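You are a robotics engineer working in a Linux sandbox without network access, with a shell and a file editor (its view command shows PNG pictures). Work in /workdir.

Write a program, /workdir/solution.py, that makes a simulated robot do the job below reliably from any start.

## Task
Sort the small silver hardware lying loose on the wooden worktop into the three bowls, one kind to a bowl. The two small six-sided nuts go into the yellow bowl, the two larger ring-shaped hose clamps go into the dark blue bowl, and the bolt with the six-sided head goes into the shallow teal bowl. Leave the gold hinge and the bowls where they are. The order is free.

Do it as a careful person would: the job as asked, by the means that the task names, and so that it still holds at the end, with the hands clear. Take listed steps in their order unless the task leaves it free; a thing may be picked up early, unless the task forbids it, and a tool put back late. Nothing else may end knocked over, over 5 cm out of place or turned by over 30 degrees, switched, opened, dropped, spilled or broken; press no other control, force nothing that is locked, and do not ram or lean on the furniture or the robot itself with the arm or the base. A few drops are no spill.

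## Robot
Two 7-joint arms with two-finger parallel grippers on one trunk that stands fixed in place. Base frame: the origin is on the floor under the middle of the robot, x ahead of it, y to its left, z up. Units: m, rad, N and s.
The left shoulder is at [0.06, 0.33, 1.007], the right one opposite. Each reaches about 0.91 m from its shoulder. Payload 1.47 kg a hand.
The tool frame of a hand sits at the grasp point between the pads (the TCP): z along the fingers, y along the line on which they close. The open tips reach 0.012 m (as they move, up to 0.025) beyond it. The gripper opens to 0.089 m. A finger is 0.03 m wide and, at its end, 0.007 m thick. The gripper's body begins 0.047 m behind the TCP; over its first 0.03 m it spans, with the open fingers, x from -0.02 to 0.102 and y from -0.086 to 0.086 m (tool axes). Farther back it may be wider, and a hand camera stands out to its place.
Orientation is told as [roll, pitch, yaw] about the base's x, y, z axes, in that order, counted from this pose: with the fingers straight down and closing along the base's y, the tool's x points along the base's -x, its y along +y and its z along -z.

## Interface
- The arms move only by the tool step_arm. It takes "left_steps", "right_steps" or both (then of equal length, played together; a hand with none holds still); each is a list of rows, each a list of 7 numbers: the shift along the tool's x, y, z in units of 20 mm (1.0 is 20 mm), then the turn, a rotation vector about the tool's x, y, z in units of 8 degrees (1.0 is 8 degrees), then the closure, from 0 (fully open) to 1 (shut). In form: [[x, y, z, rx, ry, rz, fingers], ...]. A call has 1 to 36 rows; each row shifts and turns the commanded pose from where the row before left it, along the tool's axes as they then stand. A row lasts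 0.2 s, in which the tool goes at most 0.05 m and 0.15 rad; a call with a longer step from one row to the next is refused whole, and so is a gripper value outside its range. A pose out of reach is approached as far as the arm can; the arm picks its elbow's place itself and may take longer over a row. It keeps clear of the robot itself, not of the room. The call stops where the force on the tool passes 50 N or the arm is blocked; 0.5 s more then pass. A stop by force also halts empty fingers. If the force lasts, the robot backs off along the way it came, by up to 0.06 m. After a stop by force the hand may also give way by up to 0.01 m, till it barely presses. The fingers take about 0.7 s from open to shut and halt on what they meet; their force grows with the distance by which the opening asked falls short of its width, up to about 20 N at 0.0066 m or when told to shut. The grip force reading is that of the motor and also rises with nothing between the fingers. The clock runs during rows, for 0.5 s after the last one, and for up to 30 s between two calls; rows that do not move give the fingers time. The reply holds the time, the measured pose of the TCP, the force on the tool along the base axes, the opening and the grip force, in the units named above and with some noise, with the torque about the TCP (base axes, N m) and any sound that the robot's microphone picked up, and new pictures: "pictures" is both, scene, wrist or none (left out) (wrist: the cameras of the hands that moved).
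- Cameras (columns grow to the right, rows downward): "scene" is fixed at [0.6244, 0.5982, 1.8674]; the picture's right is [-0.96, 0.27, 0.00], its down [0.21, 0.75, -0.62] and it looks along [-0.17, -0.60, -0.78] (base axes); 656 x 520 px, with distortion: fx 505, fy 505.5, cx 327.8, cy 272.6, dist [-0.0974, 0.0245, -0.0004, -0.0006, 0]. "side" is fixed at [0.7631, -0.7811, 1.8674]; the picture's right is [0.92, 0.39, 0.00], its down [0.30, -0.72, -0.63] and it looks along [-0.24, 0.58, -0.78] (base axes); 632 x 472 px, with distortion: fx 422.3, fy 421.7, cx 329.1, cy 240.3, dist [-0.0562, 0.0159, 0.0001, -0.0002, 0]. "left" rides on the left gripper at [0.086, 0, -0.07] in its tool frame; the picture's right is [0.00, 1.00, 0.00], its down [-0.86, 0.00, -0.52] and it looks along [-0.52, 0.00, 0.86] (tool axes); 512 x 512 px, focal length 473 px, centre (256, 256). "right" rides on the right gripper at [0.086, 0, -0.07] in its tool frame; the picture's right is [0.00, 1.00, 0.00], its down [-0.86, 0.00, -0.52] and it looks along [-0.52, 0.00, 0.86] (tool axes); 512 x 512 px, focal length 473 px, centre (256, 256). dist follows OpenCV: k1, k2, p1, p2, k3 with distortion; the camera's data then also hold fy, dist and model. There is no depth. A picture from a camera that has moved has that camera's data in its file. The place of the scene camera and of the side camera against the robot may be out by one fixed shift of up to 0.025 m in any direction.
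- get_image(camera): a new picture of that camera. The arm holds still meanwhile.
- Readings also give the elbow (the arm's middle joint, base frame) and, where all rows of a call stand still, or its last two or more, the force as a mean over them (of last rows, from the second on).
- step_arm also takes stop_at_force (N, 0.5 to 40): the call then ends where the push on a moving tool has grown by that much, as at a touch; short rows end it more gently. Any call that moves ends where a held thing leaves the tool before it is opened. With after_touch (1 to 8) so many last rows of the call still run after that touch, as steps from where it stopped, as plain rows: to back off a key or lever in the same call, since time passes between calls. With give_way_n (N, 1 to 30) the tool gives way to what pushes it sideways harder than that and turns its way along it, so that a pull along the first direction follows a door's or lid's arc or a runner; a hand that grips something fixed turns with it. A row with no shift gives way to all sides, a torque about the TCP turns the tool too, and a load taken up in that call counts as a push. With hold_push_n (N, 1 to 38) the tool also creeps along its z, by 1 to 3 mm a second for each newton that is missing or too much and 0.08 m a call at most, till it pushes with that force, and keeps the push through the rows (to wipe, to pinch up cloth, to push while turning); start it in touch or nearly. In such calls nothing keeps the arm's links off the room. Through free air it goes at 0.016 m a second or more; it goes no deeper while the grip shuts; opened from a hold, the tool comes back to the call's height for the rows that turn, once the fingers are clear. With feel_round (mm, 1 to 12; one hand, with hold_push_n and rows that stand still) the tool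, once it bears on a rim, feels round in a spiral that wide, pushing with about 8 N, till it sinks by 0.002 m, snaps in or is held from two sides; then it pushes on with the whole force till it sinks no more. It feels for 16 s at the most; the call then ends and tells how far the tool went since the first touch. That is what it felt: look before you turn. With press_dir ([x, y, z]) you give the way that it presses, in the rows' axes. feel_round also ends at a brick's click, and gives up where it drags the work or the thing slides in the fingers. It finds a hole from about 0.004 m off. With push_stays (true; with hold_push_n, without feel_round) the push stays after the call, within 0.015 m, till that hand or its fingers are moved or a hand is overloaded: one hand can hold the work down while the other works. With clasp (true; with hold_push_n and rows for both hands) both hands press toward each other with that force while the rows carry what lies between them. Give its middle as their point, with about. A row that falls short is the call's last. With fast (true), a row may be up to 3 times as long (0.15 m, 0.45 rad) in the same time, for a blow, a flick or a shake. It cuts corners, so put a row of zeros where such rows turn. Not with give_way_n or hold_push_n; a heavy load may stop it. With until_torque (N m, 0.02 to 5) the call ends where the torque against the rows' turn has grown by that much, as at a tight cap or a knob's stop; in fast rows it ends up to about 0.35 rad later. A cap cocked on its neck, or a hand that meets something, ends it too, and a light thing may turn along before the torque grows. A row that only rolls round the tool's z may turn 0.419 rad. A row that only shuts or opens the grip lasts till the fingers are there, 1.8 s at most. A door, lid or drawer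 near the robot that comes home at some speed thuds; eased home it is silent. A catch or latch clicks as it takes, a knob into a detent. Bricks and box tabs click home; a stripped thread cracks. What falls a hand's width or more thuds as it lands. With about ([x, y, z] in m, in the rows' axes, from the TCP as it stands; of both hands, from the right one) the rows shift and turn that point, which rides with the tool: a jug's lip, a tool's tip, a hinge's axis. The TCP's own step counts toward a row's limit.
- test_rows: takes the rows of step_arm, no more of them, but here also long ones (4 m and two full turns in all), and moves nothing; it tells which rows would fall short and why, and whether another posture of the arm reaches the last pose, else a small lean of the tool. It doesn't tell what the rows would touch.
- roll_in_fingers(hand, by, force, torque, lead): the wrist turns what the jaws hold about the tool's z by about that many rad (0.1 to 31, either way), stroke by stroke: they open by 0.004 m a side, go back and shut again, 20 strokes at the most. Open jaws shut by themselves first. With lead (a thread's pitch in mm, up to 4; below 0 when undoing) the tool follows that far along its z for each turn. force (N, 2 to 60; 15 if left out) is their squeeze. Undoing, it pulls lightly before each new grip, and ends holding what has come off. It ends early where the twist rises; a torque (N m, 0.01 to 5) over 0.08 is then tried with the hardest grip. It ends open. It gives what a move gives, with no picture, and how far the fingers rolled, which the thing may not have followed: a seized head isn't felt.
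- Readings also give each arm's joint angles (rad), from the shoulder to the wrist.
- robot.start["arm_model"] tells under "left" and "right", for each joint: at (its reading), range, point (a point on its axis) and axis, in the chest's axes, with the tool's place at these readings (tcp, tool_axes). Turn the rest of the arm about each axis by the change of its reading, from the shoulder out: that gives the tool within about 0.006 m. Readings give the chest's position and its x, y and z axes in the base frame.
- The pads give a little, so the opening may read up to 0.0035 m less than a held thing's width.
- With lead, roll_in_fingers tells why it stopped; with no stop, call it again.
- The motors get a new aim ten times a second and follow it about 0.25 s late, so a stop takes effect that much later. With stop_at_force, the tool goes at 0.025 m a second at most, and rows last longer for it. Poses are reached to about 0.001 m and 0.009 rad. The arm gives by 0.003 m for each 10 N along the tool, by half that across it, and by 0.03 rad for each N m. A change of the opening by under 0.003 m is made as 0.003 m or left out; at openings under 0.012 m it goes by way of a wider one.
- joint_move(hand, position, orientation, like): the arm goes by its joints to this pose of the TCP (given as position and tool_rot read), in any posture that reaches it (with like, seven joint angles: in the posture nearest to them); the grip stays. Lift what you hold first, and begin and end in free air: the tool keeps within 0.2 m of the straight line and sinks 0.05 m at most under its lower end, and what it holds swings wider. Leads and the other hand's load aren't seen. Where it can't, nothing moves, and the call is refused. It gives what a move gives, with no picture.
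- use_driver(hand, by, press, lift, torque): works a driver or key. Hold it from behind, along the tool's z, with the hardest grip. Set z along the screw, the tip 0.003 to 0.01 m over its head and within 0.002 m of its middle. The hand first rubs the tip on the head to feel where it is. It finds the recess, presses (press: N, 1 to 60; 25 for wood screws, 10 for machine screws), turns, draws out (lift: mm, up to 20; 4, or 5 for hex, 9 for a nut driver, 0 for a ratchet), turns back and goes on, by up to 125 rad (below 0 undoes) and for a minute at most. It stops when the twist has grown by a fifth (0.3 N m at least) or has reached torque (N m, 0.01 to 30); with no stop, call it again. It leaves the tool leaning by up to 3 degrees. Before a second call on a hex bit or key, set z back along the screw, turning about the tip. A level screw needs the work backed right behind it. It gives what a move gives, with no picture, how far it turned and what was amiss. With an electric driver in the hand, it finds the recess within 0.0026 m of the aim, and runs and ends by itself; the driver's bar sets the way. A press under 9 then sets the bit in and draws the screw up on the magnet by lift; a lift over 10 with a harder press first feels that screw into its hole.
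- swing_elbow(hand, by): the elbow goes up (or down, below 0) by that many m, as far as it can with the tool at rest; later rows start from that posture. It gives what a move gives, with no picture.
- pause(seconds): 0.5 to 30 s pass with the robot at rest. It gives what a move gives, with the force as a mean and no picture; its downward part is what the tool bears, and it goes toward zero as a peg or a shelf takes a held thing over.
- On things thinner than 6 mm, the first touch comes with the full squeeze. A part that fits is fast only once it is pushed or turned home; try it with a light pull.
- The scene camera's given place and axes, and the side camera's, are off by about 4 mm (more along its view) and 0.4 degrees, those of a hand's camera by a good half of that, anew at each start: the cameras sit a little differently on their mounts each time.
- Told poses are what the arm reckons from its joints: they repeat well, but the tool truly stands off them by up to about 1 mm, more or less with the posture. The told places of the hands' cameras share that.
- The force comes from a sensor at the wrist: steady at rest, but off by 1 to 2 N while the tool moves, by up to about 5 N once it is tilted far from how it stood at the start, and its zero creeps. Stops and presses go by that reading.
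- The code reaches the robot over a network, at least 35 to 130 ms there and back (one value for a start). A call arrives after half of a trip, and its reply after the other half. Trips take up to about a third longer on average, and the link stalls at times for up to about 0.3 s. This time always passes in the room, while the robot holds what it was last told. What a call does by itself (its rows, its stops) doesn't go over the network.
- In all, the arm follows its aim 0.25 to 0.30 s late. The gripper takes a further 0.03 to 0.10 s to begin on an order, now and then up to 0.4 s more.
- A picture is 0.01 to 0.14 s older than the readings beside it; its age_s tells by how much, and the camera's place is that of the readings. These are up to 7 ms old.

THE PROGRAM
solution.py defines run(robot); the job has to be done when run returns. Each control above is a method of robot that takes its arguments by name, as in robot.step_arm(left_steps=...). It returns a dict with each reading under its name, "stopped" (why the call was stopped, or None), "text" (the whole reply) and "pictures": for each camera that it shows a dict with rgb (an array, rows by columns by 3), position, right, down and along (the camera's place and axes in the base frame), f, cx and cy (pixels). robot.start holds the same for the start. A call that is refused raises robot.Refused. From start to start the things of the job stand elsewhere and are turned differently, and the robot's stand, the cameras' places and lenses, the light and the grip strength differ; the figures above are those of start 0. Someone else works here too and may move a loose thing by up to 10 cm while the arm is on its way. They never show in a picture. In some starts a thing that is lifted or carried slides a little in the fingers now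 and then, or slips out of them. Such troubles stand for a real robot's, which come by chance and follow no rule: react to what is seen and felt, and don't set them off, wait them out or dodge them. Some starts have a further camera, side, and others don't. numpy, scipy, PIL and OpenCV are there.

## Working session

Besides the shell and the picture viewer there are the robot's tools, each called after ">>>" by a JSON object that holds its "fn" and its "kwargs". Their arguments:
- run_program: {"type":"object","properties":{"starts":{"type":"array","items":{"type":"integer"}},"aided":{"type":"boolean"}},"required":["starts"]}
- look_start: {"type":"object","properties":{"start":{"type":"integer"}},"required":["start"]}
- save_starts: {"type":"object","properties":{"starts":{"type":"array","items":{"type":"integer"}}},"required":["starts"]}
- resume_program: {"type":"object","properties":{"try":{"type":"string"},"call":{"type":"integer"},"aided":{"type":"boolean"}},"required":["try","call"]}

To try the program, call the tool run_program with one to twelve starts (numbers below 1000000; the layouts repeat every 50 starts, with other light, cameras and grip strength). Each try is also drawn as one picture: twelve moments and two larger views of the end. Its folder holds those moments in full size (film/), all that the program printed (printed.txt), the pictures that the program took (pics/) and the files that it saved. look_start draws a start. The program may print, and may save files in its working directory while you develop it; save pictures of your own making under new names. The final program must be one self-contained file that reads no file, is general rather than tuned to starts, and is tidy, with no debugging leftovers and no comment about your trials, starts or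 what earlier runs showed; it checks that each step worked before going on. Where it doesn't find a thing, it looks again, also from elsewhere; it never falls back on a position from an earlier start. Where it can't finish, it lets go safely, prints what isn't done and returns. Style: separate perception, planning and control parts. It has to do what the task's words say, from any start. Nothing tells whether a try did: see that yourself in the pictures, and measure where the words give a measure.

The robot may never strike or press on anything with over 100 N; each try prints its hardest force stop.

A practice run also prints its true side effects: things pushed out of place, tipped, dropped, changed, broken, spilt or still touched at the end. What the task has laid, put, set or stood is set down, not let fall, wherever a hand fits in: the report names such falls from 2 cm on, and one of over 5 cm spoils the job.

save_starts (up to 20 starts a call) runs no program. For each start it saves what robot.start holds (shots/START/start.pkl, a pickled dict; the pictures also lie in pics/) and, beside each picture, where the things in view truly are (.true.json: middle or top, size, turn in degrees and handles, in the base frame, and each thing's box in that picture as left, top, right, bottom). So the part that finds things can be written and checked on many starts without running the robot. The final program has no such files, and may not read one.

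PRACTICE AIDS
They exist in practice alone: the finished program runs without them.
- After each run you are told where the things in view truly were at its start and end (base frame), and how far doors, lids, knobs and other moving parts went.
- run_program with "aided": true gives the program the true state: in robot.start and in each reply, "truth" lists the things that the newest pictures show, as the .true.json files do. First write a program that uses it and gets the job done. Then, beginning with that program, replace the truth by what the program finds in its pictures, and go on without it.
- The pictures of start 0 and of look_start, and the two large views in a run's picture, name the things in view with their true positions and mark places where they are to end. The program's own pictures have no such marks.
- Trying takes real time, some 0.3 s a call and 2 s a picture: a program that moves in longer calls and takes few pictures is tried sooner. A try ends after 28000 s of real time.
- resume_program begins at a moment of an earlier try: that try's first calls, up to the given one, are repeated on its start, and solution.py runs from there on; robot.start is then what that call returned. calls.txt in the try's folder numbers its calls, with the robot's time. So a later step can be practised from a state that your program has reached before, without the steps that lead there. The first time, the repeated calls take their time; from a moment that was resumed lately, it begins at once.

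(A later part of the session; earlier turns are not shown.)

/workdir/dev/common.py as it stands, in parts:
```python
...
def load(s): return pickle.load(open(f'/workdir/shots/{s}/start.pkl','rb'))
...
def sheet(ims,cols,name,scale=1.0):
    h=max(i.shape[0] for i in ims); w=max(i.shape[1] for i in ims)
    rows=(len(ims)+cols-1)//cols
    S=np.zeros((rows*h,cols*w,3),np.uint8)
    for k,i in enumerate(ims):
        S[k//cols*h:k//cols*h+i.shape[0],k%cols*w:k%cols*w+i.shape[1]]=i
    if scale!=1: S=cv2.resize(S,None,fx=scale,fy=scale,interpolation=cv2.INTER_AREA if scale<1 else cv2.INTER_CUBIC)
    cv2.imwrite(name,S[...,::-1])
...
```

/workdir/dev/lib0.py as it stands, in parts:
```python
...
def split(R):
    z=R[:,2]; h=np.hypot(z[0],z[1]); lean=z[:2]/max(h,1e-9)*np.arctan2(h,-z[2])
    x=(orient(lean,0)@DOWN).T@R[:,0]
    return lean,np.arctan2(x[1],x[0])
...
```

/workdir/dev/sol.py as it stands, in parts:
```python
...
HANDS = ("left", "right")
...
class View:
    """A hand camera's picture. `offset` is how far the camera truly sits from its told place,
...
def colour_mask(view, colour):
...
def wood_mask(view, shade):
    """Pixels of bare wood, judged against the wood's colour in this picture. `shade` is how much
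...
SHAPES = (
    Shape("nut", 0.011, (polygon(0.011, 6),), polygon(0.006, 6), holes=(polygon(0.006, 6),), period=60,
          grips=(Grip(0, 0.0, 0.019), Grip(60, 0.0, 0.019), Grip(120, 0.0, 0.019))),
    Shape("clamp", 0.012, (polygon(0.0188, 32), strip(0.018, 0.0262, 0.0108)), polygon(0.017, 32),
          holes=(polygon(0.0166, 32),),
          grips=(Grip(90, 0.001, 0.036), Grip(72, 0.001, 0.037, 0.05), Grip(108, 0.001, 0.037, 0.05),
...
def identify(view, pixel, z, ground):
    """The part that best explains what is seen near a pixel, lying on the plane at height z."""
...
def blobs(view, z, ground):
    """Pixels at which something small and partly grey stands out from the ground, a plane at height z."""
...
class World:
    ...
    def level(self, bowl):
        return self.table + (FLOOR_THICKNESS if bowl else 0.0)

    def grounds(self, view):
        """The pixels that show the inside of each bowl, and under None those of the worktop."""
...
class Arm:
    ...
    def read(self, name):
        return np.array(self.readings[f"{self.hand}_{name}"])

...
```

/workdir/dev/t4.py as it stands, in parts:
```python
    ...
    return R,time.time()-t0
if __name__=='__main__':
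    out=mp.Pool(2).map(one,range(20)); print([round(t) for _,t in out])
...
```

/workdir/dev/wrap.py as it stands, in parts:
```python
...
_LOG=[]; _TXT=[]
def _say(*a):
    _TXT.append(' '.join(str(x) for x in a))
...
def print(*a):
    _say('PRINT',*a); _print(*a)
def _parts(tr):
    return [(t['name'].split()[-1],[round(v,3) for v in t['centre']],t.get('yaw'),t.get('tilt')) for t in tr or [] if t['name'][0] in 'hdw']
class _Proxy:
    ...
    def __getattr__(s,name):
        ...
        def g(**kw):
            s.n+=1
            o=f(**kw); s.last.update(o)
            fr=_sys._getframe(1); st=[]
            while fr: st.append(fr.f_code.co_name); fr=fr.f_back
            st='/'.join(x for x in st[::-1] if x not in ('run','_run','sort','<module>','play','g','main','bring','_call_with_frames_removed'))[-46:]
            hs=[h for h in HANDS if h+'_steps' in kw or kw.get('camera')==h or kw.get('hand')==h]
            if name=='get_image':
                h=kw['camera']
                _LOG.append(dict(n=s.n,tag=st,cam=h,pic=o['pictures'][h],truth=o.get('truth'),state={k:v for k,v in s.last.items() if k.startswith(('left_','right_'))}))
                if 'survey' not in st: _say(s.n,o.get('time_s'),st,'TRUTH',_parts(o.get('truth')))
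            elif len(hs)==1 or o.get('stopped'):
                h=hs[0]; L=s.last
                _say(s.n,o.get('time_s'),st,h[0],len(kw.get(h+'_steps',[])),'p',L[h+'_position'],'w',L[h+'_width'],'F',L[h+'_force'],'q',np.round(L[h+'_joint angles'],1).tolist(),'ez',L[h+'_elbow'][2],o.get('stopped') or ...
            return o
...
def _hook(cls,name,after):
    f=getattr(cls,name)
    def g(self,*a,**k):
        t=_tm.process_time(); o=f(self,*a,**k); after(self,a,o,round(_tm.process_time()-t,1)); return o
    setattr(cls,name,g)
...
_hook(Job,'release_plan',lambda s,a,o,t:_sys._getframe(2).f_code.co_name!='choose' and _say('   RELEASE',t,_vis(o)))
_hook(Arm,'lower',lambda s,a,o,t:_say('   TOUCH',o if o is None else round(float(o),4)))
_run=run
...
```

View /workdir/dev/a.png

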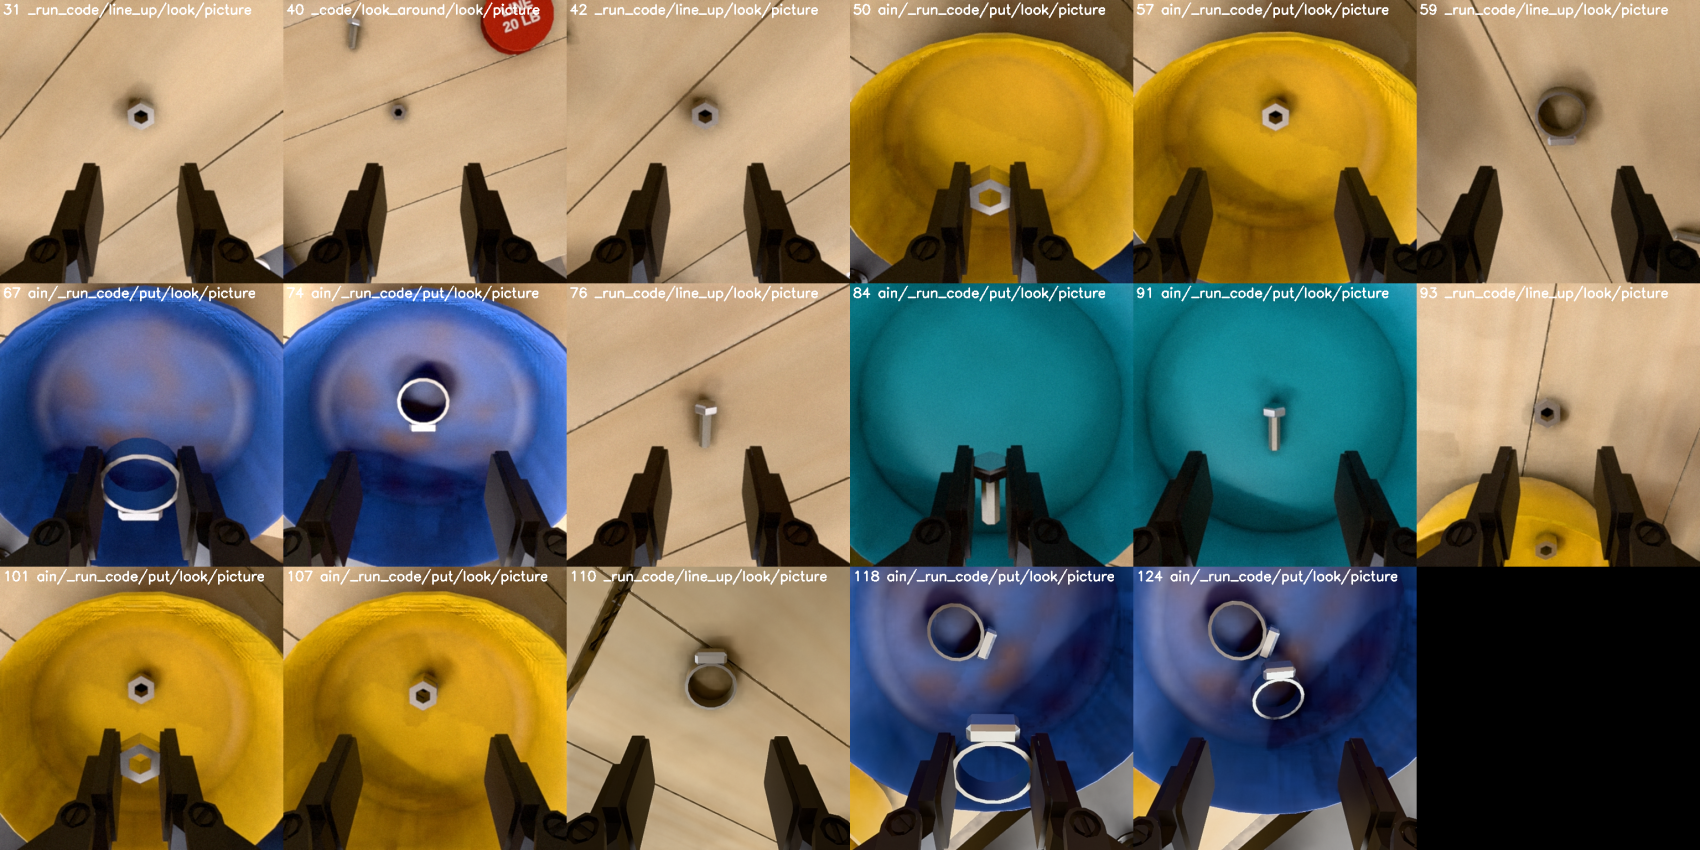

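```bash
cd /workdir/dev; python - <<'E'
s=open('wrap.py').read()
s=s.replace("'_call_with_frames_removed'))","'_call_with_frames_removed','_run_module_as_main','_run_code','look','picture','move'))")
s=s.replace("if 'survey' not in st: _say(s.n,o.get('time_s'),st,'TRUTH',_parts(o.get('truth')))","""tr=_parts(o.get('truth')); ch=[t for t in tr if t not in s.tr]; s.tr=tr
                if 'survey' not in st or ch: _say(s.n,st,'PIC',ch)""").replace("s.n=0;","s.n=0; s.tr=[];")
s=s.replace("o.get('stopped') or '')","(o.get('stopped') or '').replace('the force on the tool changed by as much as was asked; the commanded pose now lies on the row\\'s line, as far along as the tool got','TOUCH'))")
s=s.replace("_hook(Arm,'lower'","_hook(Job,'survey',lambda s,a,o,t:_LOG.append(dict(n=-1,tag='survey world',world=s.world and dict(table=s.world.table,front=s.world.front,bowls=dict(s.world.bowls),clutter=s.world.clutter),offsets={x.hand:x.camera_offset for x in s.arms})))\n_hook(Arm,'lower'")
open('wrap.py','w').write(s)
E
grep -E "SEEN|SURVEY|RELEASE|PRINT|TOUCH" ../runs/006_start2/log.txt | cut -c1-200 | grep -v stopped
cat > v5.py <<'E'
from common import *
from sol import *
import sys,re,ast
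def world_of(run):
    t=[l for l in open(f'/workdir/runs/{run}/log.txt') if 'SURVEY' in l][0]
    z,f=map(float,t.split()[2:4]); B=ast.literal_eval(t[t.index('{'):t.index('}')+1]); off=ast.literal_eval(t[t.rindex('[['):])
    return World(z,f,{c:np.array(b) for c,b in B.items()},np.zeros((0,3))),dict(zip(HANDS,map(np.array,off)))
if __name__=='__main__':
  ims=[]
  for a in sys.argv[1:]:
    run,n=a.split(':'); W,off=world_of(run)
    e=[e for e in pickle.load(open(f'/workdir/runs/{run}/log.pkl','rb')) if e['n']==int(n)][0]
    v=View(e['pic'],off[e['cam']],e['state'][e['cam']+'_width']); G=W.grounds(v); im=v.rgb.copy(); o=im//3
    for b,g in G.items():
        pl=g&(colour_mask(v,b) if b else wood_mask(v,1.0)); o[g]=im[g]; o[pl,1]=255
        for p in blobs(v,W.level(b),g):
            cv2.circle(im,tuple(map(int,p)),4,(255,0,0),-1); q=identify(v,p,W.level(b),g); print(a,b,p.round(),q.shape.kind,SHAPES.index(q.shape),round(q.score,2),q.at.round(3))
    ims+=[im,o]
  sheet(ims,4,'a.png',.8)
E
grep -B1 "SEEN.*\[\]" ../runs/006_start[013]/log.txt | grep TRUTH | cut -c1-40 | awk 'NR%8==1'
python v5.py 006_start0:59 006_start1:31 006_start2:57 006_start2:101
```

```text
   SURVEY 41.5 0.9401 0.378 {'yellow': [0.531, 0.041], 'blue': [0.485, -0.207], 'teal': [0.759, -0.068]} [('nut0', [0.5997, -0.5241], 45, 0.82, None), ('clamp1', [0.6456, 0.3595], 36, 0.8, None), ('nu
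   SEEN 0.5 [('nut0', [0.6, -0.5239], 48, 0.9, None)] {'yellow': [0.531, 0.041], 'blue': [0.485, -0.207], 'teal': [0.759, -0.068]}
   TOUCH 0.0003
   SEEN 0.6 [('nut0', [0.6444, -0.5015], 45, 0.76, None), ('bolt2', [0.7624, -0.4813], 153, 0.63, None)] {'yellow': [0.531, 0.041], 'blue': [0.485, -0.207], 'teal': [0.759, -0.068]}
PRINT Trying again: the fingers missed the nut.
   SEEN 0.6 [('nut0', [0.6459, -0.5024], 45, 0.92, None)] {'yellow': [0.531, 0.041], 'blue': [0.485, -0.207], 'teal': [0.759, -0.068]}
   TOUCH 0.0004
   RELEASE 0.2 {'at': [0.5542, 0.0638, 0.9703], 'lean': [0.0, 0.0], 'spin': 0.67, 'op': 0.033, 'cost': 0.0}
   TOUCH 0.0007
   SEEN 0.8 [('nut0', [0.5546, 0.0645], 9, 0.78, 'yellow')] {'yellow': [0.531, 0.041], 'blue': [0.485, -0.207], 'teal': [0.759, -0.068]}
   SEEN 0.5 [('clamp1', [0.69, -0.3021], 249, 0.76, None)] {'yellow': [0.531, 0.041], 'blue': [0.485, -0.207], 'teal': [0.759, -0.068]}
   TOUCH 0.0003
   RELEASE 0.4 {'at': [0.5077, -0.201, 0.9695], 'lean': [0.0, 0.0], 'spin': 0.28, 'op': 0.05, 'cost': 0.09}
   TOUCH 0.0011
   SEEN 3.0 [] {'yellow': [0.531, 0.041], 'blue': [0.485, -0.207], 'teal': [0.759, -0.068]}
   SEEN 0.5 [('bolt2', [0.7627, -0.4799], 150, 0.51, None)] {'yellow': [0.531, 0.041], 'blue': [0.485, -0.207], 'teal': [0.759, -0.068]}
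   TOUCH 0.0003
   RELEASE 0.3 {'at': [0.7595, -0.0681, 0.9749], 'lean': [0.28, 0.11], 'spin': 0.36, 'op': 0.031, 'cost': 0.14}
   TOUCH 0.0008
   SEEN 1.7 [('bolt2', [0.7518, -0.0701], 201, 0.69, 'teal')] {'yellow': [0.531, 0.041], 'blue': [0.485, -0.207], 'teal': [0.759, -0.068]}
   SEEN 0.5 [('nut0', [0.5314, 0.1895], 12, 0.75, None)] {'yellow': [0.531, 0.041], 'blue': [0.485, -0.207], 'teal': [0.759, -0.068]}
   TOUCH 0.0003
   RELEASE 0.2 {'at': [0.5528, 0.0628, 0.9722], 'lean': [0.12, 0.09], 'spin': 0.67, 'op': 0.033, 'cost': 0.05}
   TOUCH 0.0115
   SEEN 0.7 [('nut0', [0.5497, 0.0623], 9, 0.67, 'yellow')] {'yellow': [0.531, 0.041], 'blue': [0.485, -0.207], 'teal': [0.759, -0.068]}
   SEEN 0.4 [('clamp1', [0.6461, 0.3598], 36, 0.88, None)] {'yellow': [0.531, 0.041], 'blue': [0.485, -0.207], 'teal': [0.759, -0.068]}
   TOUCH 0.0004
   RELEASE 0.5 {'at': [0.4608, -0.1826, 0.9695], 'lean': [0.0, -0.0], 'spin': -0.91, 'op': 0.05, 'cost': 0.92}
   TOUCH 0.0119
   SEEN 1.5 [('clamp1', [0.5085, -0.2009], 198, 0.59, 'blue'), ('clamp1', [0.4553, -0.1775], 309, 0.38, 'blue')] {'yellow': [0.531, 0.041], 'blue': [0.485, -0.207], 'teal': [0.759, -0.068]}
   SURVEY 36.6 0.9392 0.378 {'yellow': [0.531, 0.041], 'blue': [0.485, -0.207], 'teal': [0.759, -0.068]} [('bolt2', [0.7514, -0.0701], 201, 0.63, 'teal'), ('nut0', [0.5535, 0.0628], 9, 0.52, 'yellow')
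PRINT {'nut': 1}
../runs/006_start0/log.txt-59 None _modu
../runs/006_start0/log.txt-91 None _modu
../runs/006_start0/log.txt-170 None _mod
../runs/006_start1/log.txt-43 None _modu
../runs/006_start1/log.txt-75 None _modu
../runs/006_start1/log.txt-137 None _mod
../runs/006_start3/log.txt-74 None _modu
../runs/006_start3/log.txt-147 None _mod
../runs/006_start3/log.txt-179 None _mod
006_start2:57 None [56. 62.] clamp 1 -0.04 [0.544 0.151 0.94 ]
006_start2:57 yellow [492. 371.] bolt 2 -0.05 [ 0.551 -0.097  0.944]
006_start2:57 yellow [421. 295.] clamp 1 -0.07 [ 0.578 -0.035  0.944]
006_start2:57 yellow [261. 200.] nut 0 0.77 [0.555 0.065 0.944]
006_start2:101 yellow [484. 444.] bolt 2 -0.06 [ 0.538 -0.105  0.944]
006_start2:101 yellow [422. 316.] bolt 2 -0.12 [ 0.581 -0.01   0.944]
006_start2:101 yellow [252. 399.] clamp 1 0.25 [0.502 0.015 0.944]
006_start2:101 yellow [257. 214.] nut 0 0.81 [0.554 0.064 0.944]
```

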